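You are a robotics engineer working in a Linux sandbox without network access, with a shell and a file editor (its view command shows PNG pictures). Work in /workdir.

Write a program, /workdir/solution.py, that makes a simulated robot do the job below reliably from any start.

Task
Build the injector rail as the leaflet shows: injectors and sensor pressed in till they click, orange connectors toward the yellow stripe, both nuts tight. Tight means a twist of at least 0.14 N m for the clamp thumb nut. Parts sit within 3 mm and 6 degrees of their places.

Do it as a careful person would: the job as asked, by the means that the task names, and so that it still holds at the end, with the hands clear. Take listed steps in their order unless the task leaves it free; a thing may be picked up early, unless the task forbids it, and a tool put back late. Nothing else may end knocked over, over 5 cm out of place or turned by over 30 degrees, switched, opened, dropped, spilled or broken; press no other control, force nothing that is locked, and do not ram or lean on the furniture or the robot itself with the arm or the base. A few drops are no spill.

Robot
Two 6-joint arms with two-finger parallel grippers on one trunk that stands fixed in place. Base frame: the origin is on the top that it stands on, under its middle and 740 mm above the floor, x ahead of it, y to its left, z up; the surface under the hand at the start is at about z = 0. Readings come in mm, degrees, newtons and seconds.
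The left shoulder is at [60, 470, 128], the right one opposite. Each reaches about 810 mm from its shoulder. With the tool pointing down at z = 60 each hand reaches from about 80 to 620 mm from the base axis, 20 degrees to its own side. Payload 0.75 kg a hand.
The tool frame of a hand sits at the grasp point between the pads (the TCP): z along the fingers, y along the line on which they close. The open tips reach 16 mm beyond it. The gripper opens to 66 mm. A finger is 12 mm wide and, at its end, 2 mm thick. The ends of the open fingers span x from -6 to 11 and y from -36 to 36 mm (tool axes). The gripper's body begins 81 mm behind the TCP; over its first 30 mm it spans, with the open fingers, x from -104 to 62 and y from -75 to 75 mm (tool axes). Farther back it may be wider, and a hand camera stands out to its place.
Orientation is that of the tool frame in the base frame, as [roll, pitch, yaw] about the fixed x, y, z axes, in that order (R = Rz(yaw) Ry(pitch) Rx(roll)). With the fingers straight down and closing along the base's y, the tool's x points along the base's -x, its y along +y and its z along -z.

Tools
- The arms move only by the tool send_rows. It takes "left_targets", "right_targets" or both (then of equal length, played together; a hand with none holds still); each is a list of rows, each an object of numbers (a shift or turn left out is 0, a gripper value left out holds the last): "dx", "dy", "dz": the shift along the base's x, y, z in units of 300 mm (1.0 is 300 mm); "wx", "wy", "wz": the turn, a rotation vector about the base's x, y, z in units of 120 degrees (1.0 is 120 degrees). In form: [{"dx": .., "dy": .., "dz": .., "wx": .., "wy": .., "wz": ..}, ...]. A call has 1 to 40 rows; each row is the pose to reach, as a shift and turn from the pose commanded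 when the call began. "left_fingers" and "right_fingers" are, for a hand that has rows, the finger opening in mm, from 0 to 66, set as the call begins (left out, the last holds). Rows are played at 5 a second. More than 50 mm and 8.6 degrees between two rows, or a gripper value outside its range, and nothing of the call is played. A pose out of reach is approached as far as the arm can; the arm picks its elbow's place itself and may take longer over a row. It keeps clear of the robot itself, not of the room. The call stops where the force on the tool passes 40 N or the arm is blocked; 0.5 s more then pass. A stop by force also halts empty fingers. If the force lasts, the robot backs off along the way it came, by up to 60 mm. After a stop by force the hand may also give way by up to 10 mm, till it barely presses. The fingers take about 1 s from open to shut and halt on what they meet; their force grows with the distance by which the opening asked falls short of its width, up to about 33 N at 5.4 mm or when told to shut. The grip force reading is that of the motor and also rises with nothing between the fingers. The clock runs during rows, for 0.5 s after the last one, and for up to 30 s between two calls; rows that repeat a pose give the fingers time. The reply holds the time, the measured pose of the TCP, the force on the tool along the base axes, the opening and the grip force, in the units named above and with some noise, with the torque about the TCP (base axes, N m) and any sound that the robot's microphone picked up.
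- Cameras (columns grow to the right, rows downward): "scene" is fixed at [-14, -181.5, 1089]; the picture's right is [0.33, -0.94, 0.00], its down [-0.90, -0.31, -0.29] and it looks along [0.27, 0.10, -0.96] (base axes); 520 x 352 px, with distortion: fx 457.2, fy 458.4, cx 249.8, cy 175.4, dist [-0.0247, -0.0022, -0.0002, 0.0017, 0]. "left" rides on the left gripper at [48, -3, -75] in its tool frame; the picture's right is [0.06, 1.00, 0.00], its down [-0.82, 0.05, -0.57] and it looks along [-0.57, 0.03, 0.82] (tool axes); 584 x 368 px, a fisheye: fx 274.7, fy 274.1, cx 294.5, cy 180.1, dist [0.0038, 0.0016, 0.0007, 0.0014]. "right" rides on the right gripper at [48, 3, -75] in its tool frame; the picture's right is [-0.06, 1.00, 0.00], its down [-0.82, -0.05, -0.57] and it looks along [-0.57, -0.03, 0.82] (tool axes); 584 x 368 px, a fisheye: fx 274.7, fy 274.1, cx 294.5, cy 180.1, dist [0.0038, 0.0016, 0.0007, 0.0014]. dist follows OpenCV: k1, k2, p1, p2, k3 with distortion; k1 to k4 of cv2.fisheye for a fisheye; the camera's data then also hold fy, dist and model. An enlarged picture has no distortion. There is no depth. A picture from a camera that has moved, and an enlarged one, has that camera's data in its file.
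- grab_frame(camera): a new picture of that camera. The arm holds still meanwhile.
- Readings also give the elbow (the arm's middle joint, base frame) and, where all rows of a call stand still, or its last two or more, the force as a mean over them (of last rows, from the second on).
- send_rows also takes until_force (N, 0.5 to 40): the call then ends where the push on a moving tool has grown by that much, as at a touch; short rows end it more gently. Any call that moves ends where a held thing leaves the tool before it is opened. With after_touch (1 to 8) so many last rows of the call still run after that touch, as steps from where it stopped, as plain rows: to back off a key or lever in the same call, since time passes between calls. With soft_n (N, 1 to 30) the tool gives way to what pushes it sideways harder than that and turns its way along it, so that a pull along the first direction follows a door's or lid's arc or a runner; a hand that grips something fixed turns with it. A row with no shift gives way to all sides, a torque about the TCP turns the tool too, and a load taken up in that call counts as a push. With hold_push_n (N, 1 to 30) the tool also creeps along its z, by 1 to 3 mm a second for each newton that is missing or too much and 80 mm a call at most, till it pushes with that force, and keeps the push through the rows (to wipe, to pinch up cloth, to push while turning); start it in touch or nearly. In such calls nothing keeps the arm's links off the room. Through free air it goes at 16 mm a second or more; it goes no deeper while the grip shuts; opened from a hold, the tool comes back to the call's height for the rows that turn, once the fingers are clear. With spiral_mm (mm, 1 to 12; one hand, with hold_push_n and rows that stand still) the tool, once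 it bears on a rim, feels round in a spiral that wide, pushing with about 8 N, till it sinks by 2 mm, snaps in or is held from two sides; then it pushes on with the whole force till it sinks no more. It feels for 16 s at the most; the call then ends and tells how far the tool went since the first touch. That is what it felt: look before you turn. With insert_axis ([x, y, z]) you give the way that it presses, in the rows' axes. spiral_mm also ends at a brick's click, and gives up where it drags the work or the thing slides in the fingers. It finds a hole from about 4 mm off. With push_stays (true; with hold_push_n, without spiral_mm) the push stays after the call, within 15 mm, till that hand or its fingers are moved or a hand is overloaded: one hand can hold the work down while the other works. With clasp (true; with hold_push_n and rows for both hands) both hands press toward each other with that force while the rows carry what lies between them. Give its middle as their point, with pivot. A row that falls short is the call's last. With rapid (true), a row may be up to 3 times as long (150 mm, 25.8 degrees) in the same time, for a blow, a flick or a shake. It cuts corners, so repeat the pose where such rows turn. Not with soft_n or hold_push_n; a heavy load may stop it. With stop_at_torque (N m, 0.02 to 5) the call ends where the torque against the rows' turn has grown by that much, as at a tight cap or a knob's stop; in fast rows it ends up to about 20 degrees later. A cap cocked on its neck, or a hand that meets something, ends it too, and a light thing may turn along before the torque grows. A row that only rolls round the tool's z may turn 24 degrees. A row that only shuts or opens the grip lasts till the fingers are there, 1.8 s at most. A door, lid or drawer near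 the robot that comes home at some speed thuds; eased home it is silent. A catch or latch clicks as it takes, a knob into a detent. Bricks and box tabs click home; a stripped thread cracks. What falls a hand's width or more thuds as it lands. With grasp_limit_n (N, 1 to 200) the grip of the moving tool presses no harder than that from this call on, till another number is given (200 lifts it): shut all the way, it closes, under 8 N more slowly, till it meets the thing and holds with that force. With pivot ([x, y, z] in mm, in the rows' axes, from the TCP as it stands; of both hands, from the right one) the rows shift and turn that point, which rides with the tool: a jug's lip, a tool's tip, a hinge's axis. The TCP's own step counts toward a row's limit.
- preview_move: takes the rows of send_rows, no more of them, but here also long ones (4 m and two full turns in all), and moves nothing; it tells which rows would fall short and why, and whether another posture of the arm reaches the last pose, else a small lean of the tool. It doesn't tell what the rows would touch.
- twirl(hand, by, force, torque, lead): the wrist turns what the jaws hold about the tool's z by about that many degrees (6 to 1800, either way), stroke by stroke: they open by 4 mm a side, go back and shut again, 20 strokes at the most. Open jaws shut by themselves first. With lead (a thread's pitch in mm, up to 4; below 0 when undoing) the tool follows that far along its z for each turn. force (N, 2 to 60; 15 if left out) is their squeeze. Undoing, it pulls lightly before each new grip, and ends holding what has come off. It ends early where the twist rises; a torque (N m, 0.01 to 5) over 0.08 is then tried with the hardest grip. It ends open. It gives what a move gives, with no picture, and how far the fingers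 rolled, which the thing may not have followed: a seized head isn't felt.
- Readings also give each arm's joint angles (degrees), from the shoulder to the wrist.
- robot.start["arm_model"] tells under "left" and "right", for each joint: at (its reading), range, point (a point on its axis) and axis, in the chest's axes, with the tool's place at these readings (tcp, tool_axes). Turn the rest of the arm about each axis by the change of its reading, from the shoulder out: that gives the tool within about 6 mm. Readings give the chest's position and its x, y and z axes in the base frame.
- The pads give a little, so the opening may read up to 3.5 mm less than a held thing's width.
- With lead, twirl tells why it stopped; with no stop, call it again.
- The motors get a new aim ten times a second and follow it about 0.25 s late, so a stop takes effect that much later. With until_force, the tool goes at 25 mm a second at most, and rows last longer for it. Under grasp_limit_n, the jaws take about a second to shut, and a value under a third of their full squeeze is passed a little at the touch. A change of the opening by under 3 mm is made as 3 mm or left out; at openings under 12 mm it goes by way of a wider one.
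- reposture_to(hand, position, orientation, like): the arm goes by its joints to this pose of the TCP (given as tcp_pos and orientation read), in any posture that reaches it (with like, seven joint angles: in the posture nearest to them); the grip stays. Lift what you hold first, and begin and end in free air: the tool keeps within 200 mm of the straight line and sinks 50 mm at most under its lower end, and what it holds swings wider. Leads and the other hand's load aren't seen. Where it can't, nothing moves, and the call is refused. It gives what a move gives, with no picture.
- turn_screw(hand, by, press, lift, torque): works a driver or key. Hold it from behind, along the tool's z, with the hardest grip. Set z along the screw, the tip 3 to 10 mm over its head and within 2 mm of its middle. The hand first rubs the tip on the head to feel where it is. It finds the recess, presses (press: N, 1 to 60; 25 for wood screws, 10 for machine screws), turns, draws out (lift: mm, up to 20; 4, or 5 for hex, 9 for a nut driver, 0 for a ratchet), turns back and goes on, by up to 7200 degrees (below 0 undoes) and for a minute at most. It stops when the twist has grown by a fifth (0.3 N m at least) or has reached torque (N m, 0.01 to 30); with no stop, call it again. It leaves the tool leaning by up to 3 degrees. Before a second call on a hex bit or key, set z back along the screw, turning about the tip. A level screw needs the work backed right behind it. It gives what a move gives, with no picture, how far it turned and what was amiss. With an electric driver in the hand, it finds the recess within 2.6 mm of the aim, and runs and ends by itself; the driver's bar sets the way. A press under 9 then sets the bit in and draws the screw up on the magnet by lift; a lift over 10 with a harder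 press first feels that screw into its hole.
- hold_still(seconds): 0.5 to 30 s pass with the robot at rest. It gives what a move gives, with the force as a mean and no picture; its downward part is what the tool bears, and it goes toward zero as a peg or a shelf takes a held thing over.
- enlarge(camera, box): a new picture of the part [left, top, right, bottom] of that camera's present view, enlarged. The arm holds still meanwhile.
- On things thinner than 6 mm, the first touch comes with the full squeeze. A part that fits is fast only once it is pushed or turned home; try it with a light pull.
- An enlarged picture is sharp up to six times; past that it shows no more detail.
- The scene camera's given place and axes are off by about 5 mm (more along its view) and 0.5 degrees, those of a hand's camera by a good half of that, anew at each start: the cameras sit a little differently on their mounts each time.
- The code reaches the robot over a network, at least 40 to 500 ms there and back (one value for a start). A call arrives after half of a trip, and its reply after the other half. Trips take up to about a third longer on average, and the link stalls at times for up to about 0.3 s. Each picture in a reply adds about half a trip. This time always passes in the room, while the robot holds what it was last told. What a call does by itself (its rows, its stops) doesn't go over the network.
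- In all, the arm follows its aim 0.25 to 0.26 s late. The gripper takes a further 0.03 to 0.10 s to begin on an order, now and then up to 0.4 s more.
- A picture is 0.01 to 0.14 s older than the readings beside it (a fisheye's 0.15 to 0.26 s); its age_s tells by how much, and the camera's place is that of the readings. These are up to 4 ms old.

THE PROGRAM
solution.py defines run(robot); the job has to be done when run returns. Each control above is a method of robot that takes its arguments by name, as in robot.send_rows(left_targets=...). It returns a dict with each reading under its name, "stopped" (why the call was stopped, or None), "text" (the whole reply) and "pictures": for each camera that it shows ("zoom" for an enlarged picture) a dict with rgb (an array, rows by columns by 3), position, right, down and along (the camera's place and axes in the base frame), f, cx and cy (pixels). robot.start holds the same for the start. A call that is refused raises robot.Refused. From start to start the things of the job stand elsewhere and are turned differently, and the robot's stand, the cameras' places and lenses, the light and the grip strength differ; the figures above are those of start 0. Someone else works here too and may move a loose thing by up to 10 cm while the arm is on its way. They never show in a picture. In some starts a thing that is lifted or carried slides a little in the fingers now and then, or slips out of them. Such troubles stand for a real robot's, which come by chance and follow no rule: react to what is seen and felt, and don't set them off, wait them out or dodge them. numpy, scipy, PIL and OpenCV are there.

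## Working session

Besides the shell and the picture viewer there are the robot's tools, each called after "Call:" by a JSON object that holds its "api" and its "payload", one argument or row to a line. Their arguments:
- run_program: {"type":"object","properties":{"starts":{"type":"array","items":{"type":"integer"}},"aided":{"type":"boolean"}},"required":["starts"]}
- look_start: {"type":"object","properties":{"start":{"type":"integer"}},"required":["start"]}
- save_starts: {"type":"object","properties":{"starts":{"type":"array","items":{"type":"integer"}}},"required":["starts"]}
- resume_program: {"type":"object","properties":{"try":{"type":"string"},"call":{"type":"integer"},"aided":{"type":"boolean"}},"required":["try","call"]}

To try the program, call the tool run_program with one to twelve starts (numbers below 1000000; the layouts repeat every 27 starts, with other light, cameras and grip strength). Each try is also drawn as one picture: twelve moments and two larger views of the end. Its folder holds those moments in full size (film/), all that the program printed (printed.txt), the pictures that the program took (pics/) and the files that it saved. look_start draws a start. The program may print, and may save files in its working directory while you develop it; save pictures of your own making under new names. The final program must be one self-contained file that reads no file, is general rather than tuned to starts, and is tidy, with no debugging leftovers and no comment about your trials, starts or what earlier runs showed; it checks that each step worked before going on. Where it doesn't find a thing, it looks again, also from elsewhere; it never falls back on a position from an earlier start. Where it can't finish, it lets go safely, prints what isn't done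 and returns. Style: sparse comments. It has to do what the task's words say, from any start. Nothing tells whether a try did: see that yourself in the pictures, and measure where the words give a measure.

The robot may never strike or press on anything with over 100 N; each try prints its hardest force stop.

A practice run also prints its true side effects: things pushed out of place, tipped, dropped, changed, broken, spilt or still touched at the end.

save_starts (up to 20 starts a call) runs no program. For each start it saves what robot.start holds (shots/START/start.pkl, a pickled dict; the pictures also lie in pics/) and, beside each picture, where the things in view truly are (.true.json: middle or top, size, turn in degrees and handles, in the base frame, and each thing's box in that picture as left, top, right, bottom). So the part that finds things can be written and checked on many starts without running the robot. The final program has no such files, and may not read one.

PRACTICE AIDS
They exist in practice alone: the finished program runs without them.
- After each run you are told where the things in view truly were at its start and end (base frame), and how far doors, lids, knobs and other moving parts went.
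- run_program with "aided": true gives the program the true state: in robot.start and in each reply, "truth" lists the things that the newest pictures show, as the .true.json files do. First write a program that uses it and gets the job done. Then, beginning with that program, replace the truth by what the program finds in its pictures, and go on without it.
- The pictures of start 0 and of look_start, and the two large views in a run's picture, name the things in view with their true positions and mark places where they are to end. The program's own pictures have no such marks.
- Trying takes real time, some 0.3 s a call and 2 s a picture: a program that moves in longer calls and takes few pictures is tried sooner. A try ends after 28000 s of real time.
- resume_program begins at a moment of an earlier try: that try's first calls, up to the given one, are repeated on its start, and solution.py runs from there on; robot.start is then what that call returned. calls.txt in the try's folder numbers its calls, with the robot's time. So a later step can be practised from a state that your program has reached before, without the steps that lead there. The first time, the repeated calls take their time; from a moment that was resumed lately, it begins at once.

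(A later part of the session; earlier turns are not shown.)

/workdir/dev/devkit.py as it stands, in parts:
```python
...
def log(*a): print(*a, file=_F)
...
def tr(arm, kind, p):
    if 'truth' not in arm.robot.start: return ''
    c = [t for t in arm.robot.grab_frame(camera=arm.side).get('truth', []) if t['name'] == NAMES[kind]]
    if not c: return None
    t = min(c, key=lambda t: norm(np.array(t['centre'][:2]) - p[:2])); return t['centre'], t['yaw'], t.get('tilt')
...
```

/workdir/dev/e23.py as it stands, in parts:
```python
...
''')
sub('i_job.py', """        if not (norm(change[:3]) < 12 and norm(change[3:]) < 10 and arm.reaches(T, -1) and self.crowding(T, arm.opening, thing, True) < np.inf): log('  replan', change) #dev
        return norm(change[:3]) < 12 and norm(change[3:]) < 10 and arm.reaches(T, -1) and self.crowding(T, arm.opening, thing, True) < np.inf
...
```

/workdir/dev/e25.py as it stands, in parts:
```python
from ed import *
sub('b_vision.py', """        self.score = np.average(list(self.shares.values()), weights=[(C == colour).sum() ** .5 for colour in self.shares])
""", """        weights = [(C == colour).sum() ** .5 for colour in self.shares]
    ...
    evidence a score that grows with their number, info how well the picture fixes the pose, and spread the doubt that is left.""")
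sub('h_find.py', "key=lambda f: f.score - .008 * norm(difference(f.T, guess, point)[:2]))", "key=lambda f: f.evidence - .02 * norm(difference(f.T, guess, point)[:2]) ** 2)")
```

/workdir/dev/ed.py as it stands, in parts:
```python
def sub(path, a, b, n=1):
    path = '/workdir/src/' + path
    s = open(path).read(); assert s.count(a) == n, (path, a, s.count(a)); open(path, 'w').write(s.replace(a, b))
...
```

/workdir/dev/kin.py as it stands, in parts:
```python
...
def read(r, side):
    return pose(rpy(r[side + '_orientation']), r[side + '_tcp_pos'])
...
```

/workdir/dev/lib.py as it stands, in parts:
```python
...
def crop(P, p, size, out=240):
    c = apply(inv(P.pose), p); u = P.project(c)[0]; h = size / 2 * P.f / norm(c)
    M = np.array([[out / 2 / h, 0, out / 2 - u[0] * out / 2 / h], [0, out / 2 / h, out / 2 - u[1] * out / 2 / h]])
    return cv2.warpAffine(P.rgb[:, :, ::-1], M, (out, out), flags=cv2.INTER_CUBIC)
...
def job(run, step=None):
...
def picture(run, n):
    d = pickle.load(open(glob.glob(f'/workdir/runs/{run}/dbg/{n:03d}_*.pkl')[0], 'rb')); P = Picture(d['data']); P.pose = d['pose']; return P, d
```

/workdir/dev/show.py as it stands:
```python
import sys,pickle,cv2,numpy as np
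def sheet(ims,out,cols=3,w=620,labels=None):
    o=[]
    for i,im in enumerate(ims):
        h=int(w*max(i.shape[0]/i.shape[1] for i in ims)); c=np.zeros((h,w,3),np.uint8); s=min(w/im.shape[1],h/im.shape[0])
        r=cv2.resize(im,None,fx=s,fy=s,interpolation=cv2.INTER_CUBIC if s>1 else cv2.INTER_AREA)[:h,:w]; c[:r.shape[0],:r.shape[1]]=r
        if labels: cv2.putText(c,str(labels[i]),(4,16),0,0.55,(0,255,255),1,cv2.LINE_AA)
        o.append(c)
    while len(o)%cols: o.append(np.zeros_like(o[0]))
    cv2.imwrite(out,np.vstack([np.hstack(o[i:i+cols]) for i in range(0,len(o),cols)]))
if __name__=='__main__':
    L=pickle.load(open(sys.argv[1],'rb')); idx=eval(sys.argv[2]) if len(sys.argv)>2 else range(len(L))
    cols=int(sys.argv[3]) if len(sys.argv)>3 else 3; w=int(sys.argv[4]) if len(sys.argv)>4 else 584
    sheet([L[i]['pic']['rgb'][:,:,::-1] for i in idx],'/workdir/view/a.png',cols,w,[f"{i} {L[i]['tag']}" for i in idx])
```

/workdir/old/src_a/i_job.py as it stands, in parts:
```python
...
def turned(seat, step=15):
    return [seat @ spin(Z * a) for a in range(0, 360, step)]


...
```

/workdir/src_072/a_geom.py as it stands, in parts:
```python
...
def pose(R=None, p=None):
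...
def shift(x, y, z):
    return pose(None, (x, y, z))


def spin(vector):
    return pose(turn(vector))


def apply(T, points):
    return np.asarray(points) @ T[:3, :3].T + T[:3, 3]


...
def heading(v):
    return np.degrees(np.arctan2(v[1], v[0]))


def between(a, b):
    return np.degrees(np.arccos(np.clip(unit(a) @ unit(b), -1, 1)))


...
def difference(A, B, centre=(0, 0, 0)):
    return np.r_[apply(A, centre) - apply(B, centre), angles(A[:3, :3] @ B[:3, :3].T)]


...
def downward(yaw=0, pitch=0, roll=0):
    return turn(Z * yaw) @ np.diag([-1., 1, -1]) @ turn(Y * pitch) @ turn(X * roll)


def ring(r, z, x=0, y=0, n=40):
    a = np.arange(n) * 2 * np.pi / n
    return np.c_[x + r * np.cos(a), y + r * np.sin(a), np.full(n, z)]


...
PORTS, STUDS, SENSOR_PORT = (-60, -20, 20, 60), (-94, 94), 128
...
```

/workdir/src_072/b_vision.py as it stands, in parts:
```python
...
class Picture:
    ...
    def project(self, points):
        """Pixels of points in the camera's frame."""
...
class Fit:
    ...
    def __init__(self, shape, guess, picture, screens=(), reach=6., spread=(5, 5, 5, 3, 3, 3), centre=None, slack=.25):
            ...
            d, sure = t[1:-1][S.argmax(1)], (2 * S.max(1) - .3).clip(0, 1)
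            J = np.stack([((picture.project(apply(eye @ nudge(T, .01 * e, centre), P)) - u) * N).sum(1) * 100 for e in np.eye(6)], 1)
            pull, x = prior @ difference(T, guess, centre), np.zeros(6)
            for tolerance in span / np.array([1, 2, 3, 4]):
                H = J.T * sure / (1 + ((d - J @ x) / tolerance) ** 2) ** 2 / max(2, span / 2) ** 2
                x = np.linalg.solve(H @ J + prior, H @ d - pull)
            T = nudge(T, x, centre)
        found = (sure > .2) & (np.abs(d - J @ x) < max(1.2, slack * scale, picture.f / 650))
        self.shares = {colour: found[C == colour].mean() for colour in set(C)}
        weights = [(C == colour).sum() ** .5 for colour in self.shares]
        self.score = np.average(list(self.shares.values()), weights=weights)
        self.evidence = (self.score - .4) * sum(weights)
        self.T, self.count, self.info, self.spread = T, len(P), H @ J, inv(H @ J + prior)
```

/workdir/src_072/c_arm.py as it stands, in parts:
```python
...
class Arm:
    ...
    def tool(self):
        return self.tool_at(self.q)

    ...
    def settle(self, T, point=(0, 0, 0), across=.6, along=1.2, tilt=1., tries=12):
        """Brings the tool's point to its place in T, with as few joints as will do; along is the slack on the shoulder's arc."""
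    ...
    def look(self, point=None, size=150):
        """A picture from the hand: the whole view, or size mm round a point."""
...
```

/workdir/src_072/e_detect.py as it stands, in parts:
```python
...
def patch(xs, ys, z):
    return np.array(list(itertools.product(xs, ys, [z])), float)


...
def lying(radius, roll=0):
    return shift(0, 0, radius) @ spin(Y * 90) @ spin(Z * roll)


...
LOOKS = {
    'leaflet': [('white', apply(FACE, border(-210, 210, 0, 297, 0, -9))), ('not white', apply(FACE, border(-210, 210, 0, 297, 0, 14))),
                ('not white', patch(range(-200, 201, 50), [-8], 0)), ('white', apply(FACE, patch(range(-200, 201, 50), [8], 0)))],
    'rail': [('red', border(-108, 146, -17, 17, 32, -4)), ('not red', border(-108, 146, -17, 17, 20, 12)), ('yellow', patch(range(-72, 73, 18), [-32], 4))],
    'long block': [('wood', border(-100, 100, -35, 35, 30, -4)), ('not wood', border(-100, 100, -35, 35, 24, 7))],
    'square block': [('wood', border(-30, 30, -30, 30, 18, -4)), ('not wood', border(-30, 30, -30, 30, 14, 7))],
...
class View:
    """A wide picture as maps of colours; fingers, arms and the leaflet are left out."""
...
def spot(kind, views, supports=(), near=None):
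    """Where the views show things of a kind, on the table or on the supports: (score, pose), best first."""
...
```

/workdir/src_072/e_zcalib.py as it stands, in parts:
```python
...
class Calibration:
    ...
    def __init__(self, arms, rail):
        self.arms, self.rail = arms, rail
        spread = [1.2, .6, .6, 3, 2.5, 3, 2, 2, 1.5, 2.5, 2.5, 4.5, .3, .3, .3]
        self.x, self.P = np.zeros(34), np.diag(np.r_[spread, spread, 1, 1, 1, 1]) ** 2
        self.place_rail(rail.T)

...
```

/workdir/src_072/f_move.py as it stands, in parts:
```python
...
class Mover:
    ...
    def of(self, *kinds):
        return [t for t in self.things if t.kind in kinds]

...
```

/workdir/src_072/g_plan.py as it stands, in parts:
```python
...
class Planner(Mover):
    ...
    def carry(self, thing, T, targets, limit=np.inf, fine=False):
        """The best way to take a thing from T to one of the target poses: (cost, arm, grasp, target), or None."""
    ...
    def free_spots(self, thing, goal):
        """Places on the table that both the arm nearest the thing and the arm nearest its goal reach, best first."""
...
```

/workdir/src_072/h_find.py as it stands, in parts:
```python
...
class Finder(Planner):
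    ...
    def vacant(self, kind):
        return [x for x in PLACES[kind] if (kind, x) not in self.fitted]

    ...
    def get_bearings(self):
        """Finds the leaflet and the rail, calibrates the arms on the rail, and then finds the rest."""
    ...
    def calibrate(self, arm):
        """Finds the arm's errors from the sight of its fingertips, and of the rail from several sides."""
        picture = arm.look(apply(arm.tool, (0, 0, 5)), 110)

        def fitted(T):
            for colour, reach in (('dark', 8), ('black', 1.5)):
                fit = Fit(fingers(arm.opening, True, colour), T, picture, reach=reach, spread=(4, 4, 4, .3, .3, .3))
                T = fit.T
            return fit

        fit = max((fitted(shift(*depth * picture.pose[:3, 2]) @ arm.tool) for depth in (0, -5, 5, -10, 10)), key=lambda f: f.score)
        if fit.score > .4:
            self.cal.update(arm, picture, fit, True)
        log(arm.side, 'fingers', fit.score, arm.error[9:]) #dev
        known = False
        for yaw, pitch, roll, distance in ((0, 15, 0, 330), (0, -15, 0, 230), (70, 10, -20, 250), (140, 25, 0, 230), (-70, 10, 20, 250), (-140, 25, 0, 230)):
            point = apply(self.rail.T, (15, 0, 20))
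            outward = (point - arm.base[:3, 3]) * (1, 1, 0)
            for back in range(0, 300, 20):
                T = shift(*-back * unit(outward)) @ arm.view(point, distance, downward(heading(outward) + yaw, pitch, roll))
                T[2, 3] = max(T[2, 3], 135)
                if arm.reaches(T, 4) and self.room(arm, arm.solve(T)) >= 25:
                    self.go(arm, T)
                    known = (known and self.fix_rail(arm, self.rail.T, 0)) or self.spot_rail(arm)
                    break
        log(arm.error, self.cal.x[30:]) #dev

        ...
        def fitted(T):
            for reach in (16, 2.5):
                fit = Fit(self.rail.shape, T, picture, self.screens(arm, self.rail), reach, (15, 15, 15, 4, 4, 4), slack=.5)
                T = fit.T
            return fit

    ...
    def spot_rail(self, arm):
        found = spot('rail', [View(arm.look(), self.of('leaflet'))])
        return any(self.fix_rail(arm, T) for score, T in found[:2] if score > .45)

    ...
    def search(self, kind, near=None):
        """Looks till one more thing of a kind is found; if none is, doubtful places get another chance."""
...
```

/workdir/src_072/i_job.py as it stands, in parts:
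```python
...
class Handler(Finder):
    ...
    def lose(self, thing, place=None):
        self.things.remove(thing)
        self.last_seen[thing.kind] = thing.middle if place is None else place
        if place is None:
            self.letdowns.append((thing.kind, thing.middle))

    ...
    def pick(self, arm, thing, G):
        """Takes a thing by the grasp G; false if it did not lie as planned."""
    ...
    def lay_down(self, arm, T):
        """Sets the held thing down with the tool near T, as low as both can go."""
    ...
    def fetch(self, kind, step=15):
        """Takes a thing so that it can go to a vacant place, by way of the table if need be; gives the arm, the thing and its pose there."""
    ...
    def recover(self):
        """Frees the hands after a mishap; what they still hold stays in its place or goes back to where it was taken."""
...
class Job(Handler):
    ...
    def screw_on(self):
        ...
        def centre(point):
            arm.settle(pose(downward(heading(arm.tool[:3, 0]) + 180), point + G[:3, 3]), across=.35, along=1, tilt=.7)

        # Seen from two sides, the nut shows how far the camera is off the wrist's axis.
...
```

```bash
cd /workdir/dev; cat > t60.py <<'EOF'
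from lib import *
import re
def cases():
    for s in (120,122,125,130):
        run=f'072_start{s}'; J=job(run,11)
        txt=open(f'/workdir/runs/{run}/out.txt').read().split('RESURVEY NOW')[1]
        n0=int(re.search(r'leaflet \[\] (\d+)',txt).group(1))
        for f in sorted(glob.glob(f'/workdir/runs/{run}/dbg/*_wide.pkl')):
            n=int(os.path.basename(f)[:3])
            if n>=n0:
                P,d=picture(run,n); c=apply(inv(P.pose),J.rail.middle); u=P.project(c)[0]
                if between(P.pose[:3,3]-J.rail.middle,Z)<40 and 60<u[0]<520 and 20<u[1]<260: yield run,n,J,P
if __name__=='__main__':
    ims=[]
    for run,n,J,P in cases():
        found=spot('rail',[View(P,J.of('leaflet'))])
        print(run,n,'slant %.0f'%between(P.pose[:3,3]-J.rail.middle,Z),[('%.2f'%s,(inv(J.rail.T)@T)[:2,3].round(),round(heading((inv(J.rail.T)@T)[:3,0]))) for s,T in found[:3]])
        ims.append(crop(P,J.rail.middle,340,260))
    ims=ims[:15]; ims+= [0*ims[0]]*(-len(ims)%5)
    cv2.imwrite('/workdir/view/a.png',np.vstack([np.hstack(ims[i:i+5]) for i in range(0,len(ims),5)]))
EOF
python3 t60.py
```

```text
072_start120 213 slant 23 [('0.32', array([-52.,  19.]), -9)]
072_start120 215 slant 6 []
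072_start120 222 slant 39 [('0.62', array([12., -6.]), 0)]
072_start120 238 slant 14 []
072_start120 241 slant 19 [('0.32', array([-126.,   -1.]), 0)]
072_start120 242 slant 13 []
072_start120 244 slant 13 []
072_start120 246 slant 18 [('0.31', array([12.,  5.]), 179)]
072_start120 247 slant 6 [('0.59', array([-23.,  -3.]), 0)]
072_start120 249 slant 40 []
072_start122 221 slant 9 []
072_start122 225 slant 21 [('0.34', array([-13.,  11.]), -4)]
072_start122 228 slant 29 [('0.33', array([96., -5.]), -29)]
072_start125 226 slant 5 [('0.46', array([-16.,   4.]), 2)]
072_start125 232 slant 29 []
072_start125 237 slant 39 []
072_start125 238 slant 19 [('0.49', array([34.,  8.]), 2)]
072_start130 231 slant 8 []
072_start130 233 slant 27 [('0.37', array([-101.,  -10.]), 12)]
072_start130 243 slant 35 [('0.34', array([16.,  2.]), -4)]
072_start130 245 slant 23 [('0.29', array([15.,  7.]), -179)]
```

View /workdir/view/a.png

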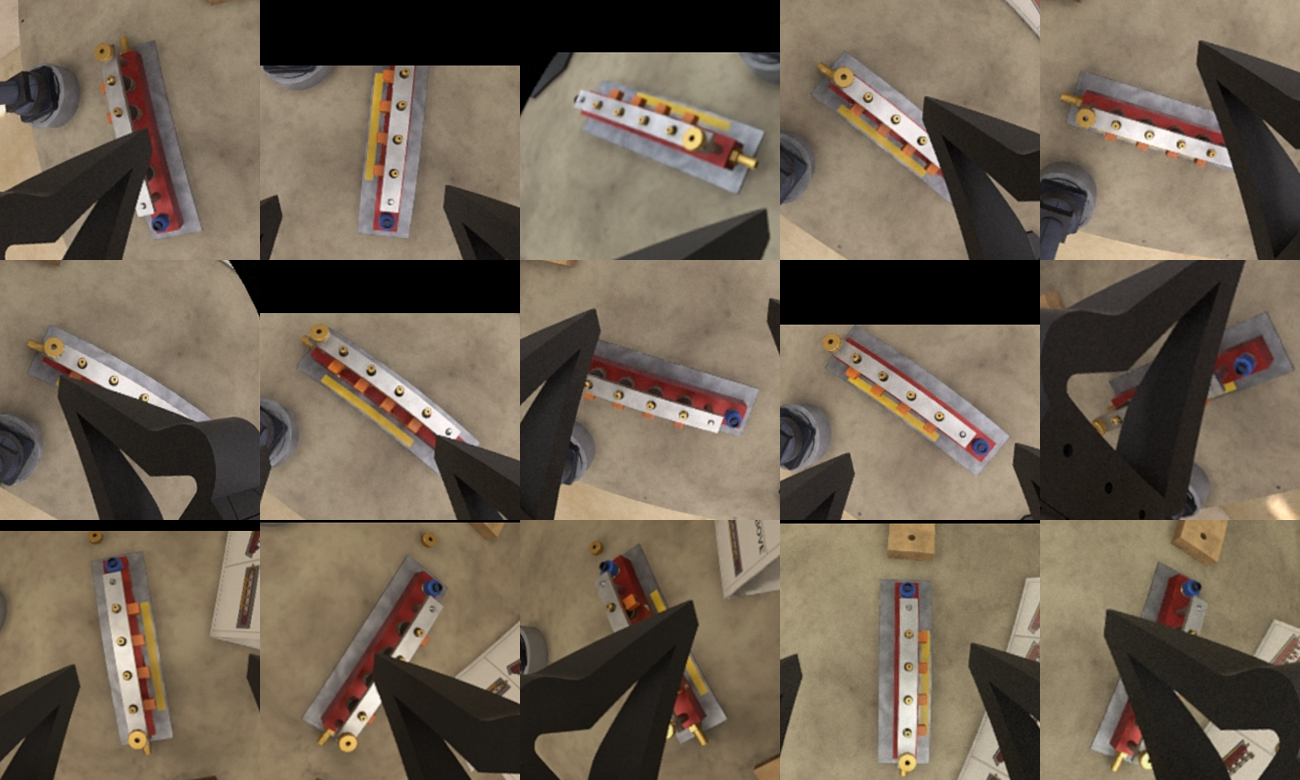

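```bash
cd /workdir/dev; cat > t61.py <<'EOF'
from t60 import *
import t60, lib
LOOKS['clamped rail']=[('blue', ring(8, 57, SENSOR_PORT, n=6)), ('steel', patch(range(-80, 81, 40), (-6, 6), 83)), ('orange', patch(PORTS, [-21], 66))]
for run,n,J,P in cases():
    t=time.time(); found=spot('clamped rail',[View(P,J.of('leaflet'))])
    print(run,n,'slant %.0f'%between(P.pose[:3,3]-J.rail.middle,Z),[('%.2f'%s,(inv(J.rail.T)@T)[:2,3].round(),round(heading((inv(J.rail.T)@T)[:3,0]))) for s,T in found[:3]], '%.1f'%(time.time()-t))
EOF
python3 t61.py
```

```text
072_start120 213 slant 23 [('0.66', array([10.,  5.]), 2)] 0.1
072_start120 215 slant 6 [('0.69', array([4., 6.]), 2)] 0.1
072_start120 222 slant 39 [] 0.1
072_start120 238 slant 14 [] 0.1
072_start120 241 slant 19 [] 0.1
072_start120 242 slant 13 [] 0.1
072_start120 244 slant 13 [] 0.1
072_start120 246 slant 18 [('0.65', array([-1., -7.]), 1)] 0.1
072_start120 247 slant 6 [('0.67', array([ 0., -5.]), 0), ('0.30', array([-71., -87.]), -117), ('0.30', array([-72., -87.]), -117)] 0.2
072_start120 249 slant 40 [('0.30', array([ 6., 37.]), -17)] 0.1
072_start122 221 slant 9 [('0.71', array([0., 2.]), -4), ('0.19', array([142., 246.]), 57), ('0.19', array([114., 217.]), 52)] 0.2
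072_start122 225 slant 21 [('0.59', array([-14.,  -2.]), -4)] 0.1
072_start122 228 slant 29 [('0.74', array([18.,  9.]), -7), ('0.21', array([147., 384.]), -63), ('0.20', array([120., 416.]), -68)] 0.2
072_start125 226 slant 5 [('0.62', array([-34.,   2.]), 3), ('0.18', array([ 41., 255.]), 39)] 0.2
072_start125 232 slant 29 [('0.35', array([-33., -18.]), 12)] 0.1
072_start125 237 slant 39 [] 0.1
072_start125 238 slant 19 [('0.58', array([-37.,   6.]), 0), ('0.20', array([ 98., 289.]), 62), ('0.15', array([ 36., 228.]), 38)] 0.2
072_start130 231 slant 8 [('0.71', array([-1., -3.]), 0), ('0.19', array([-102., -277.]), -115), ('0.19', array([-104., -269.]), -113)] 0.2
072_start130 233 slant 27 [('0.82', array([-2., -3.]), 0), ('0.14', array([ -82., -175.]), -105)] 0.2
072_start130 243 slant 35 [] 0.1
072_start130 245 slant 23 [('0.40', array([-4., -3.]), 2)] 0.1
```

```bash
cd /workdir/dev; cat > /tmp/e3.py <<'EOF'
import sys; sys.path.insert(0, '/workdir/dev')
from ed import *
sub('e_detect.py', "    'long block': [('wood'", "    'clamped rail': [('blue', ring(8, 57, SENSOR_PORT, n=6)), ('steel', patch(range(-80, 81, 40), (-6, 6), 83)), ('orange', patch(PORTS, [-21], 66))],\n    'long block': [('wood'")
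sub('h_find.py', "        found = spot('rail', [View(arm.look(), self.of('leaflet'))])\n", "        found = spot('rail' if self.vacant('bar') else 'clamped rail', [View(arm.look(), self.of('leaflet'))])\n")
sub('h_find.py', "        known = False\n", "        known = bool(self.fitted)\n")
sub('e_zcalib.py', "        self.x, self.P = np.zeros(34), np.diag(", "        self.x, self.P = np.r_[arms[0].error, arms[1].error, np.zeros(4)], np.diag(")
sub('i_job.py', """            arm.settle(pose(downward(heading(arm.tool[:3, 0]) + 180), point + G[:3, 3]), across=.35, along=1, tilt=.7)
""", """            T = pose(downward(heading(arm.tool[:3, 0]) + 180), point + G[:3, 3])
            for _ in range(3):
                if arm.settle(T, across=.35, along=1, tilt=.7) or norm(difference(T, arm.tool)[:3]) < 2.5:
                    break
""")
sub('b_vision.py', """        self.shares = {colour: found[C == colour].mean() for colour in set(C)}
        weights = [(C == colour).sum() ** .5 for colour in self.shares]
        self.score = np.average(list(self.shares.values()), weights=weights)
""", """        self.shares = {colour: found[C == colour].mean() for colour in set(C)} #dev
        shares, weights = zip(*[(found[C == colour].mean(), (C == colour).sum() ** .5) for colour in np.unique(C)])
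        self.score = np.average(shares, weights=weights)
""")
EOF
python3 /tmp/e3.py; cat > x17.py <<'EOF'
def run(robot):
    global grasps
    J = Job(robot)
    try:
        J.get_bearings()
        old, over = grasps, shift(0, 0, 18) @ spin(X * 180)
        for thing in J.of('nut')[:]:
          try:
            for leg, rest in enumerate([lying(11), shift(0, 0, 16) @ spin(X * 180)]):
                rest = shift(*-apply(rest, thing.centre)[:2], 0) @ rest
                for attempt in range(3):
                    best = None
                    for x, y in J.free_spots(thing, thing.middle)[:4]:
                        for yaw in range(0, 360, 30):
                            T = shift(x, y, 0) @ spin(Z * yaw) @ rest
                            grasps = lambda kind, T, final: [(over @ G, c) for G, c in old(kind, T @ over, final)]
                            second = (0,) if leg else J.carry(thing, T, turned(shift(x, y, 16) @ spin(X * 180), 30))
                            if not leg: grasps = old
                            first = second and J.carry(thing, thing.T, turned(T))
                            grasps = old
                            if first and (best is None or first[0] + second[0] < best[0]): best = first[0] + second[0], first
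                            if leg: break
                    _, arm, G, target = best[1]
                    log('FLIP leg', leg, best[0], arm.side)
                    if J.pick(arm, thing, G):
                        J.lay_down(arm, target @ inv(arm.hold)); thing.T = target
                        log('   truth', tr(arm, 'nut', thing.middle), thing.middle)
                        break
          except Exception:
            import traceback; log(traceback.format_exc()); grasps = old; J.recover()
        for thing in J.of('nut')[:]: J.lose(thing, thing.middle)
        log('===== SET UP')
        for n in range(2):
            for attempt in range(6):
                try:
                    if attempt: J.recover()
                    arm, thing, seat = J.fetch('nut')
                    log('GOT', arm.tool[:3, 2], arm.hold[:3, 2], tr(arm, 'nut', arm.tool[:3, 3]), arm.reply['time_s'])
                    J.lay_down(arm, arm.taken_at); thing.kind = 'done'; J.fitted['nut', STUDS[n]] = np.eye(4)
                    break
                except Trouble as t: log('TROUBLE', repr(t))
                if arm.reply['time_s'] > 1500: raise RuntimeError
    except Exception:
        import traceback; log(traceback.format_exc())
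EOF
cd ..; bash dev/build.sh dev/x17.py
```

```text
(no output)
```

Call:
{"api": "run_program", "payload": {
  "starts": [0,2,5,9,14],
  "aided": true
}}

```text
start 0: the program ran to its end; ended at 612 s after 321 calls; force stops 0; side effects: none; picture: runs/074_start0/film.png
truly, at the start (base frame, mm): injector rail body middle [257.0, -194.0, 45.0], turned 92.0 degrees; injector seal middle [207.0, 30.0, 6.0], turned -76.0 degrees; injector seal middle [339.0, -23.0, 6.0], turned -82.0 degrees; injector seal middle [405.0, 183.0, 6.0], turned 69.0 degrees; injector seal middle [408.0, 8.0, 6.0], turned 157.0 degrees; clamp bar middle [84.0, -213.0, 4.0], turned -101.0 degrees; gas injector middle [350.0, 335.0, 10.0], turned 118.0 degrees; gas injector middle [433.0, 104.0, 10.0], turned -169.0 degrees; gas injector middle [191.0, 107.0, 10.0], turned 22.0 degrees; gas injector middle [394.0, -219.0, 10.0], turned -1.0 degrees; clamp thumb nut middle [278.0, -454.0, 8.0], turned 25.0 degrees; clamp thumb nut middle [305.0, -559.0, 8.0], turned -45.0 degrees; pressure sensor middle [413.0, -363.0, 11.0], turned -56.0 degrees; injector block middle [315.0, 150.0, 16.0], turned -90.0 degrees; leaflet middle [595.0, -192.0, 133.0], turned -78.0 degrees; sensor block middle [360.0, -460.0, 10.0], turned -90.0 degrees
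truly, at the end (base frame, mm): injector rail body middle [257.0, -194.0, 45.0], turned 92.0 degrees; injector seal middle [207.0, 30.0, 6.0], turned -76.0 degrees; injector seal middle [339.0, -23.0, 6.0], turned -82.0 degrees; injector seal middle [405.0, 183.0, 6.0], turned 69.0 degrees; injector seal middle [408.0, 8.0, 6.0], turned 157.0 degrees; clamp bar middle [84.0, -213.0, 4.0], turned -101.0 degrees; gas injector middle [350.0, 335.0, 10.0], turned 118.0 degrees; gas injector middle [433.0, 104.0, 10.0], turned -169.0 degrees; gas injector middle [191.0, 107.0, 10.0], turned 22.0 degrees; gas injector middle [394.0, -219.0, 10.0], turned -1.0 degrees; clamp thumb nut middle [131.0, -25.0, 8.0], turned 112.0 degrees; clamp thumb nut middle [375.0, -100.0, 8.0], turned -38.0 degrees; pressure sensor middle [413.0, -363.0, 11.0], turned -56.0 degrees; leaflet middle [595.0, -192.0, 133.0], turned -78.0 degrees; injector block middle [315.0, 150.0, 16.0], turned -90.0 degrees; sensor block middle [360.0, -460.0, 10.0], turned -90.0 degrees

start 2: the program ran to its end; ended at 881 s after 369 calls; force stops 0; side effects: none; picture: runs/074_start2/film.png
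truly, at the start (base frame, mm): injector rail body middle [227.0, -265.0, 45.0], turned -83.0 degrees; injector seal middle [225.0, -77.0, 6.0], turned 169.0 degrees; injector seal middle [200.0, 197.0, 6.0], turned -4.0 degrees; injector seal middle [136.0, 140.0, 6.0], turned -96.0 degrees; injector seal middle [320.0, -112.0, 6.0], turned -113.0 degrees; clamp bar middle [388.0, -289.0, 4.0], turned 81.0 degrees; gas injector middle [245.0, 321.0, 10.0], turned -1.0 degrees; gas injector middle [166.0, 74.0, 10.0], turned 118.0 degrees; gas injector middle [365.0, -12.0, 10.0], turned 159.0 degrees; gas injector middle [147.0, -43.0, 10.0], turned -142.0 degrees; clamp thumb nut middle [132.0, -152.0, 8.0], turned 159.0 degrees; clamp thumb nut middle [292.0, -554.0, 8.0], turned -152.0 degrees; pressure sensor middle [325.0, -242.0, 11.0], turned 83.0 degrees; injector block middle [315.0, 150.0, 16.0], turned -90.0 degrees; leaflet middle [574.0, -42.0, 133.0], turned -87.0 degrees; sensor block middle [360.0, -460.0, 10.0], turned -90.0 degrees
truly, at the end (base frame, mm): injector rail body middle [227.0, -265.0, 45.0], turned -83.0 degrees; injector seal middle [225.0, -77.0, 6.0], turned 169.0 degrees; injector seal middle [200.0, 197.0, 6.0], turned -4.0 degrees; injector seal middle [136.0, 140.0, 6.0], turned -96.0 degrees; injector seal middle [320.0, -112.0, 6.0], turned -113.0 degrees; clamp bar middle [388.0, -289.0, 4.0], turned 81.0 degrees; gas injector middle [245.0, 321.0, 10.0], turned -1.0 degrees; gas injector middle [166.0, 74.0, 10.0], turned 118.0 degrees; gas injector middle [365.0, -12.0, 10.0], turned 159.0 degrees; gas injector middle [147.0, -43.0, 10.0], turned -142.0 degrees; clamp thumb nut middle [443.0, -402.0, 8.0], turned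 -158.0 degrees; clamp thumb nut middle [494.0, -353.0, 8.0], turned -173.0 degrees; pressure sensor middle [325.0, -242.0, 11.0], turned 83.0 degrees; sensor block middle [360.0, -460.0, 10.0], turned -90.0 degrees; leaflet middle [574.0, -42.0, 133.0], turned -87.0 degrees; injector block middle [315.0, 150.0, 16.0], turned -90.0 degrees

start 5: the program ran to its end; ended at 462 s after 241 calls; force stops 0; side effects: none; picture: runs/074_start5/film.png
truly, at the start (base frame, mm): injector rail body middle [224.0, -74.0, 45.0], turned -164.0 degrees; injector seal middle [271.0, 68.0, 6.0], turned 87.0 degrees; injector seal middle [39.0, 253.0, 6.0], turned 64.0 degrees; injector seal middle [218.0, 175.0, 6.0], turned -25.0 degrees; injector seal middle [259.0, 168.0, 6.0], turned 79.0 degrees; clamp bar middle [172.0, -287.0, 4.0], turned -134.0 degrees; gas injector middle [218.0, 272.0, 10.0], turned -17.0 degrees; gas injector middle [122.0, 302.0, 10.0], turned -24.0 degrees; gas injector middle [326.0, 83.0, 10.0], turned 172.0 degrees; gas injector middle [87.0, 187.0, 10.0], turned 122.0 degrees; clamp thumb nut middle [501.0, -265.0, 8.0], turned -139.0 degrees; clamp thumb nut middle [399.0, -221.0, 8.0], turned -12.0 degrees; pressure sensor middle [430.0, -13.0, 11.0], turned -9.0 degrees; injector block middle [315.0, 300.0, 16.0], turned -90.0 degrees; leaflet middle [596.0, 18.0, 133.0], turned -84.0 degrees; sensor block middle [360.0, -310.0, 10.0], turned -90.0 degrees
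truly, at the end (base frame, mm): injector rail body middle [224.0, -74.0, 45.0], turned -164.0 degrees; injector seal middle [271.0, 68.0, 6.0], turned 87.0 degrees; injector seal middle [39.0, 253.0, 6.0], turned 64.0 degrees; injector seal middle [218.0, 175.0, 6.0], turned -25.0 degrees; injector seal middle [259.0, 168.0, 6.0], turned 79.0 degrees; clamp bar middle [172.0, -287.0, 4.0], turned -134.0 degrees; gas injector middle [218.0, 272.0, 10.0], turned -17.0 degrees; gas injector middle [122.0, 302.0, 10.0], turned -24.0 degrees; gas injector middle [326.0, 83.0, 10.0], turned 172.0 degrees; gas injector middle [87.0, 187.0, 10.0], turned 122.0 degrees; clamp thumb nut middle [501.0, -262.0, 8.0], turned -128.0 degrees; clamp thumb nut middle [409.0, -171.0, 8.0], turned 23.0 degrees; pressure sensor middle [430.0, -13.0, 11.0], turned -9.0 degrees; sensor block middle [360.0, -310.0, 10.0], turned -90.0 degrees; leaflet middle [596.0, 18.0, 133.0], turned -84.0 degrees; injector block middle [315.0, 300.0, 16.0], turned -90.0 degrees

start 9: the program ran to its end; ended at 588 s after 288 calls; force stops 0; side effects: none; picture: runs/074_start9/film.png
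truly, at the start (base frame, mm): injector rail body middle [273.0, -203.0, 45.0], turned -80.0 degrees; injector seal middle [403.0, -10.0, 6.0], turned 81.0 degrees; injector seal middle [162.0, -63.0, 6.0], turned 155.0 degrees; injector seal middle [173.0, 55.0, 6.0], turned 70.0 degrees; injector seal middle [155.0, -141.0, 6.0], turned 162.0 degrees; clamp bar middle [290.0, -547.0, 4.0], turned 1.0 degrees; gas injector middle [197.0, 231.0, 10.0], turned -161.0 degrees; gas injector middle [421.0, -78.0, 10.0], turned -175.0 degrees; gas injector middle [462.0, 170.0, 10.0], turned -142.0 degrees; gas injector middle [203.0, 317.0, 10.0], turned 94.0 degrees; clamp thumb nut middle [389.0, -168.0, 8.0], turned -31.0 degrees; clamp thumb nut middle [383.0, -319.0, 8.0], turned 133.0 degrees; pressure sensor middle [490.0, -383.0, 11.0], turned -102.0 degrees; injector block middle [315.0, 150.0, 16.0], turned -90.0 degrees; leaflet middle [584.0, -124.0, 133.0], turned -94.0 degrees; sensor block middle [360.0, -460.0, 10.0], turned -90.0 degrees
truly, at the end (base frame, mm): injector rail body middle [273.0, -203.0, 45.0], turned -80.0 degrees; injector seal middle [403.0, -10.0, 6.0], turned 81.0 degrees; injector seal middle [162.0, -63.0, 6.0], turned 155.0 degrees; injector seal middle [173.0, 55.0, 6.0], turned 70.0 degrees; injector seal middle [155.0, -141.0, 6.0], turned 162.0 degrees; clamp bar middle [290.0, -547.0, 4.0], turned 1.0 degrees; gas injector middle [197.0, 231.0, 10.0], turned -161.0 degrees; gas injector middle [421.0, -78.0, 10.0], turned -175.0 degrees; gas injector middle [462.0, 170.0, 10.0], turned -142.0 degrees; gas injector middle [203.0, 317.0, 10.0], turned 94.0 degrees; clamp thumb nut middle [396.0, -199.0, 8.0], turned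 111.0 degrees; clamp thumb nut middle [387.0, -394.0, 8.0], turned 133.0 degrees; pressure sensor middle [490.0, -383.0, 11.0], turned -102.0 degrees; sensor block middle [360.0, -460.0, 10.0], turned -90.0 degrees; leaflet middle [584.0, -124.0, 133.0], turned -94.0 degrees; injector block middle [315.0, 150.0, 16.0], turned -90.0 degrees

start 14: the program ran to its end; ended at 730 s after 364 calls; force stops 0; side effects: none; picture: runs/074_start14/film.png
truly, at the start (base frame, mm): injector rail body middle [245.0, -118.0, 45.0], turned 91.0 degrees; injector seal middle [173.0, 306.0, 6.0], turned 44.0 degrees; injector seal middle [323.0, 445.0, 6.0], turned 19.0 degrees; injector seal middle [234.0, 382.0, 6.0], turned -117.0 degrees; injector seal middle [311.0, 89.0, 6.0], turned 177.0 degrees; clamp bar middle [74.0, -212.0, 4.0], turned -78.0 degrees; gas injector middle [95.0, 290.0, 10.0], turned 15.0 degrees; gas injector middle [85.0, -8.0, 10.0], turned -169.0 degrees; gas injector middle [203.0, 209.0, 10.0], turned -4.0 degrees; gas injector middle [67.0, 110.0, 10.0], turned 121.0 degrees; clamp thumb nut middle [216.0, 69.0, 8.0], turned -133.0 degrees; clamp thumb nut middle [212.0, -343.0, 8.0], turned -142.0 degrees; pressure sensor middle [133.0, -283.0, 11.0], turned -93.0 degrees; leaflet middle [520.0, 48.0, 133.0], turned -110.0 degrees; injector block middle [265.0, 250.0, 16.0], turned -90.0 degrees; sensor block middle [310.0, -360.0, 10.0], turned -90.0 degrees
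truly, at the end (base frame, mm): injector rail body middle [245.0, -118.0, 45.0], turned 91.0 degrees; injector seal middle [173.0, 306.0, 6.0], turned 44.0 degrees; injector seal middle [323.0, 445.0, 6.0], turned 19.0 degrees; injector seal middle [234.0, 382.0, 6.0], turned -117.0 degrees; injector seal middle [311.0, 89.0, 6.0], turned 177.0 degrees; clamp bar middle [74.0, -212.0, 4.0], turned -78.0 degrees; gas injector middle [95.0, 290.0, 10.0], turned 15.0 degrees; gas injector middle [85.0, -8.0, 10.0], turned -169.0 degrees; gas injector middle [203.0, 209.0, 10.0], turned -4.0 degrees; gas injector middle [67.0, 110.0, 10.0], turned 121.0 degrees; clamp thumb nut middle [147.0, 0.0, 8.0], turned -8.0 degrees; clamp thumb nut middle [470.0, -403.0, 8.0], turned 112.0 degrees; pressure sensor middle [133.0, -283.0, 11.0], turned -93.0 degrees; sensor block middle [310.0, -360.0, 10.0], turned -90.0 degrees; injector block middle [265.0, 250.0, 16.0], turned -90.0 degrees; hose clip middle [610.0, 470.0, 6.0], turned -90.0 degrees
```

```bash
cd /workdir/runs; for d in 074_*; do echo "== $d"; awk '/FLIP|Traceback/{s=1} s' $d/out.txt | grep -E "FLIP|truth|=====|FOUND|^plan|GOT|TROUBLE|Error|Trouble|replan|GONE" | cut -c1-150; done
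```

```text
== 074_start0
FLIP leg 0 5.78425125504491 right
   truth ([377.0, -98.0, 10.0], 31.0, 90) [ 370. -100.   11.]
FLIP leg 1 0.35 right
   truth ([374.0, -99.0, 8.0], 111.0, 180) [ 370. -100.    8.]
FLIP leg 0 5.56064739062795 right
   truth ([351.0, -302.0, 10.0], 180.0, 90) [ 345. -300.   11.]
FLIP leg 1 0.35 right
  replan [ 0.17 -1.95 -1.99 -0.18 60.   -0.08]
FLIP leg 1 0.35 right
   truth None [120. -25.   8.]
===== SET UP
FOUND nut [122.89 -24.91   8.  ] [ 0. -0.  1.]
FOUND nut [367.56 -97.6    8.  ] [ 0. -0. -1.]
plan nut direct right 0.0 [122.89 -24.91   8.  ] [ 81.96  27.1   92.91  -0.21  58.5  -43.83] [-0.  0. -1.] -> [ 254.57 -300.03   89.99] [ 41.05 -13.85
  replan [  0.14  -0.2   -0.32 -83.36 159.44   0.33]
plan nut relay right 6.1 [123.03 -25.12   7.68] [ 71.66  51.05  58.36  22.38 102.22  33.7 ] [-0.52 -0.38 -0.77] -> [ 149.   -206.93   11.  ] [  37.8  
plan nut relay right 0.3 [ 145. -200.   11.] [ 88.09  23.9  109.39 -20.64  82.08 -23.27] [ 0.33 -0.57 -0.75] -> [120. -25.   0.] [  63.4    41.89   80
plan nut direct right 0.0 [120. -25.   8.] [82.33 27.03 93.04 -0.22 58.46 51.88] [ 0.  0. -1.] -> [ 254.57 -300.03   89.99] [ 41.05 -13.85 128.44  -0.
GOT [ 0.   -0.01 -1.  ] [-0.01 -0.   -1.  ] ([129.0, -25.0, 32.0], 112.0, 0) 464.3
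plan nut relay right 6.1 [367.56 -97.6    8.  ] [  30.71   35.96   92.83   55.04   65.04 -122.22] [-0.4   0.64 -0.66] -> [ 445. -292.   11.] [ 41.74  
plan nut relay right 0.3 [ 445. -300.   11.] [  3.84  22.79 111.39  51.76  54.59  59.19] [-0.    0.66 -0.75] -> [ 370. -100.    0.] [ 65.88  54.28  56
plan nut direct right 0.0 [ 370. -100.    8.] [ 50.01  32.76  82.98  -0.22  62.78 -25.44] [ 0.  0. -1.] -> [ 248.52 -112.12   89.99] [ 62.2   12.29  9
GOT [ 0. -0. -1.] [-0.01 -0.   -1.  ] ([375.0, -99.0, 32.0], -38.0, 1) 598.1
== 074_start14
FLIP leg 0 6.452083175167273 right
  replan [-0.58  0.32 -1.36  2.78  4.36 -0.01]
FLIP leg 0 5.965065236428947 right
   truth ([469.0, -405.0, 10.0], -121.0, 90) [ 470. -400.   11.]
FLIP leg 1 0.8 right
   truth ([470.0, -403.0, 8.0], -128.0, 180) [ 470. -400.    8.]
FLIP leg 0 5.35 left
   truth ([478.0, 375.0, 10.0], 118.0, 90) [470. 375.  11.]
FLIP leg 1 0.35 left
   truth None [470. 375.   8.]
===== SET UP
FOUND nut [467.76 375.74   8.01] [-0. -0.  1.]
plan nut relay left 0.0 [467.76 375.74   8.01] [-13.86  22.06 101.64   1.41  54.4  -21.5 ] [ 0.  0. -1.] -> [145.   0.   0.] [-80.57  31.93  84.62   1
  replan [   0.73    1.      1.82 -173.95  -45.58   -2.69]
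plan nut relay left 7.7 [468.5  376.74   9.83] [-31.73  16.88 122.93  66.84  39.34  65.16] [ 0.55  0.38 -0.75] -> [145.  83.  11.] [ -68.13    9.94  1
plan nut relay left 0.3 [145.  75.  11.] [-81.84  48.99  62.27   7.59 107.43  11.71] [-0.    0.66 -0.75] -> [145.   0.   0.] [-64.04  23.59 116.29 -78
plan nut direct right 0.0 [145.   0.   8.] [ 79.57  31.77  84.21  -0.86  64.02 158.86] [ 0.  0. -1.] -> [ 244.98 -223.99   89.99] [ 52.99  -4.82 118.9
GOT [-0. -0. -1.] [ 0.01 -0.   -1.  ] ([147.0, 0.0, 32.0], -8.0, 1) 546.9
FOUND nut [ 469.22 -400.96    8.  ] [ 0.  0. -1.]
plan nut relay right 5.0 [ 469.22 -400.96    8.  ] [ 18.2   46.25  67.06 -18.16 102.9  -20.99] [-0.45 -0.46 -0.77] -> [ 466.   -406.93   11.  ] [ -12.
plan nut relay right 0.8 [ 470. -400.   11.] [ 23.42  49.43  65.76 -29.16 106.52 150.09] [-0.38 -0.66 -0.64] -> [ 470. -400.    0.] [-3.12 41.14 76.51
plan nut direct right 0.0 [ 470. -400.    8.] [  9.7   21.49 101.94  -0.86  56.57  13.99] [ 0.  0. -1.] -> [241.17 -36.03  89.99] [ 67.2   24.4   78.4
GOT [-0.  0. -1.] [ 0. -0. -1.] ([471.0, -403.0, 33.0], 112.0, 0) 715.8
== 074_start2
FLIP leg 0 5.8471608956411725 right
  replan [ 0.57 -0.5  -1.16 -4.06 -5.13  0.03]
FLIP leg 0 6.475 right
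   truth ([470.0, -372.0, 10.0], -120.0, 90) [ 470. -375.   11.]
FLIP leg 1 0.35 right
   truth None [ 470. -375.    8.]
FLIP leg 0 5.35 right
  replan [ 0.88  1.18 -1.41  0.7  -1.65 -0.01]
FLIP leg 0 5.892098861829207 right
  replan [-0.34 -0.16 -1.22  0.15  6.22 -0.  ]
FLIP leg 0 5.35 right
   truth None [295. -50.  11.]
FLIP leg 1 0.35 right
   truth None [295. -50.   8.]
===== SET UP
FOUND nut [293.39 -50.01   8.58] [-0.01 -0.08  1.  ]
plan nut direct right 0.0 [293.39 -50.01   8.58] [ 60.92  29.46  88.6    0.36  57.71 -22.17] [ 0.01  0.08 -1.  ] -> [ 215.24 -158.26   90.02] [ 64.25 
  replan [ -0.19   0.7   -1.06 173.54  40.85   5.22]
plan nut relay right 5.9 [293.2  -49.31   7.52] [ 72.95  53.13  53.08 -28.08 101.11 -40.61] [ 0.29 -0.54 -0.79] -> [ 488.07 -346.     11.  ] [ 36.97  
plan nut relay right 0.3 [ 495. -350.   11.] [  5.62  52.49  54.98  21.54 106.59  35.  ] [-0.57  0.33 -0.75] -> [ 495. -350.    0.] [  -4.71   26.59  
plan nut direct right 0.0 [ 495. -350.    8.] [16.12 27.11 92.69 -1.58 60.18 15.61] [ 0.  0. -1.] -> [ 215.24 -158.26   90.02] [ 64.25   2.23 110.71  
GOT [ 0. -0. -1.] [-0.01  0.   -1.  ] ([495.0, -352.0, 34.0], -174.0, 1) 670.4
FOUND nut [ 471.28 -378.      8.77] [-0.1  -0.03  0.99]
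plan nut direct right 0.0 [ 471.28 -378.      8.77] [ 13.17  18.89 106.61  -1.2   48.39  -2.79] [ 0.1   0.03 -0.99] -> [ 237.26 -344.97   90.02] [ 35.
  replan [  0.26   1.29  -2.01 167.41 -60.22  11.51]
plan nut relay right 6.1 [ 471.55 -376.71    6.76] [  -8.32   20.26  125.19   78.51   47.33 -136.49] [ 0.39  0.67 -0.63] -> [ 451.93 -404.     11.  ] 
plan nut relay right 0.3 [ 445. -400.   11.] [ 29.26  10.58 132.13 -73.05  36.01 -61.38] [ 0.57 -0.33 -0.75] -> [ 445. -400.    0.] [ -12.85   26.76  
plan nut direct right 0.0 [ 445. -400.    8.] [  11.01   17.66  108.5    -1.58   53.82 -124.5 ] [ 0.  0. -1.] -> [ 237.26 -344.97   90.02] [ 35.97 -22
GOT [ 0.  0. -1.] [ 0.01 -0.   -1.  ] ([444.0, -402.0, 33.0], -157.0, 0) 862.1
== 074_start5
FLIP leg 0 5.495106229298126 right
   truth ([394.0, -192.0, 10.0], 30.0, 90) [ 395. -200.   11.]
FLIP leg 1 0.35 right
FLIP leg 0 5.35 right
  replan [ 0.61 -1.69  0.59 -5.16 -2.95  0.02]
FLIP leg 0 5.35 right
  replan [ 0.41  0.4  -1.27  5.53  1.34  0.01]
FLIP leg 0 5.35 right
  replan [ 0.41 -0.4  -1.49 -2.86 -3.28  0.03]
RecursionError: maximum recursion depth exceeded
===== SET UP
FOUND nut [ 422.89 -186.13   11.  ] [-0.03  1.   -0.  ]
FOUND nut [ 504.29 -270.99    8.51] [-0.06  0.02  1.  ]
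plan nut direct right 0.0 [ 504.29 -270.99    8.51] [27.06 31.65 85.3  -5.52 59.82 40.85] [ 0.06 -0.02 -1.  ] -> [332.21 -48.74  89.97] [  58.97   31.
TROUBLE Stopped('the right arm was stopped: stopped in row 6 (right hand): the held thing left the tool; the commanded pose is now the measured one')
FOUND nut [ 503.43 -270.42    8.49] [-0.01 -0.07  1.  ]
plan nut direct right 0.0 [ 503.43 -270.42    8.49] [ 24.67  32.31  84.13   1.01  61.55 -62.99] [ 0.01  0.07 -1.  ] -> [332.21 -48.74  89.97] [ 58.97 
GOT [ 0.  0. -1.] [ 0.01 -0.   -1.  ] ([501.0, -262.0, 36.0], -128.0, 1) 377.4
plan nut relay right 0.6 [ 422.89 -186.13   11.  ] [ 51.86  52.15  56.26 -29.45 102.75 -39.81] [ 0.02 -0.66 -0.75] -> [ 420. -175.    0.] [ 58.13  22.
plan nut direct right 0.0 [ 420. -175.    8.] [41.22 29.94 88.32 -2.78 61.45 40.31] [ 0.  0. -1.] -> [150.74 -97.84  89.97] [  78.11    8.83  102.48  
GOT [-0. -0. -1.] [ 0.  0. -1.] ([411.0, -170.0, 31.0], 23.0, 0) 449.2
== 074_start9
FLIP leg 0 5.35 right
  GONE
FLIP leg 0 5.35 right
  GONE
ValueError: list.remove(x): x not in list
FLIP leg 0 5.571697879170084 right
  replan [ 0.45 -0.66 -1.34 -4.63 -1.89 -0.03]
FLIP leg 0 5.35 right
   truth ([397.0, -198.0, 10.0], 0.0, 90) [ 395. -200.   11.]
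FLIP leg 1 0.35 right
   truth None [ 395. -200.    8.]
===== SET UP
FOUND nut [ 395.53 -201.86    8.64] [-0.08 -0.04  1.  ]
plan nut direct right 0.0 [ 395.53 -201.86    8.64] [ 38.8   20.83 102.86   0.2   50.94  12.39] [ 0.08  0.04 -1.  ] -> [252.22 -99.37  89.99] [62.25 1
  replan [  0.57   0.12  -2.08 176.43 -23.03   9.  ]
plan nut relay right 5.0 [ 396.1  -201.74    6.56] [ 53.85  38.2   82.71 -31.22  84.15 -43.79] [ 0.23 -0.6  -0.77] -> [ 395. -267.   11.] [ 45.94  41.
plan nut relay right 0.8 [ 395. -275.   11.] [   4.53   19.67  123.55   68.15   55.94 -135.45] [ 0.    0.77 -0.64] -> [ 395. -200.    0.] [ 21.16  18.
plan nut direct right 0.0 [ 395. -200.    8.] [ 38.53  23.68  98.07   1.54  57.61 -37.04] [ 0.  0. -1.] -> [252.22 -99.37  89.99] [62.25 14.26 93.82  
GOT [ 0. -0. -1.] [ 0.  0. -1.] ([397.0, -197.0, 32.0], 111.0, 0) 517.6
FOUND nut [ 384.   -395.72    8.  ] [-0. -0.  1.]
plan nut direct right 0.0 [ 384.   -395.72    8.  ] [ 12.56   8.73 121.78   1.55  48.83 -34.99] [ 0.  0. -1.] -> [ 285.97 -284.32   89.99] [  39.05   
GOT [-0. -0. -1.] [-0.  0. -1.] ([386.0, -395.0, 32.0], 133.0, 0) 570.9
```

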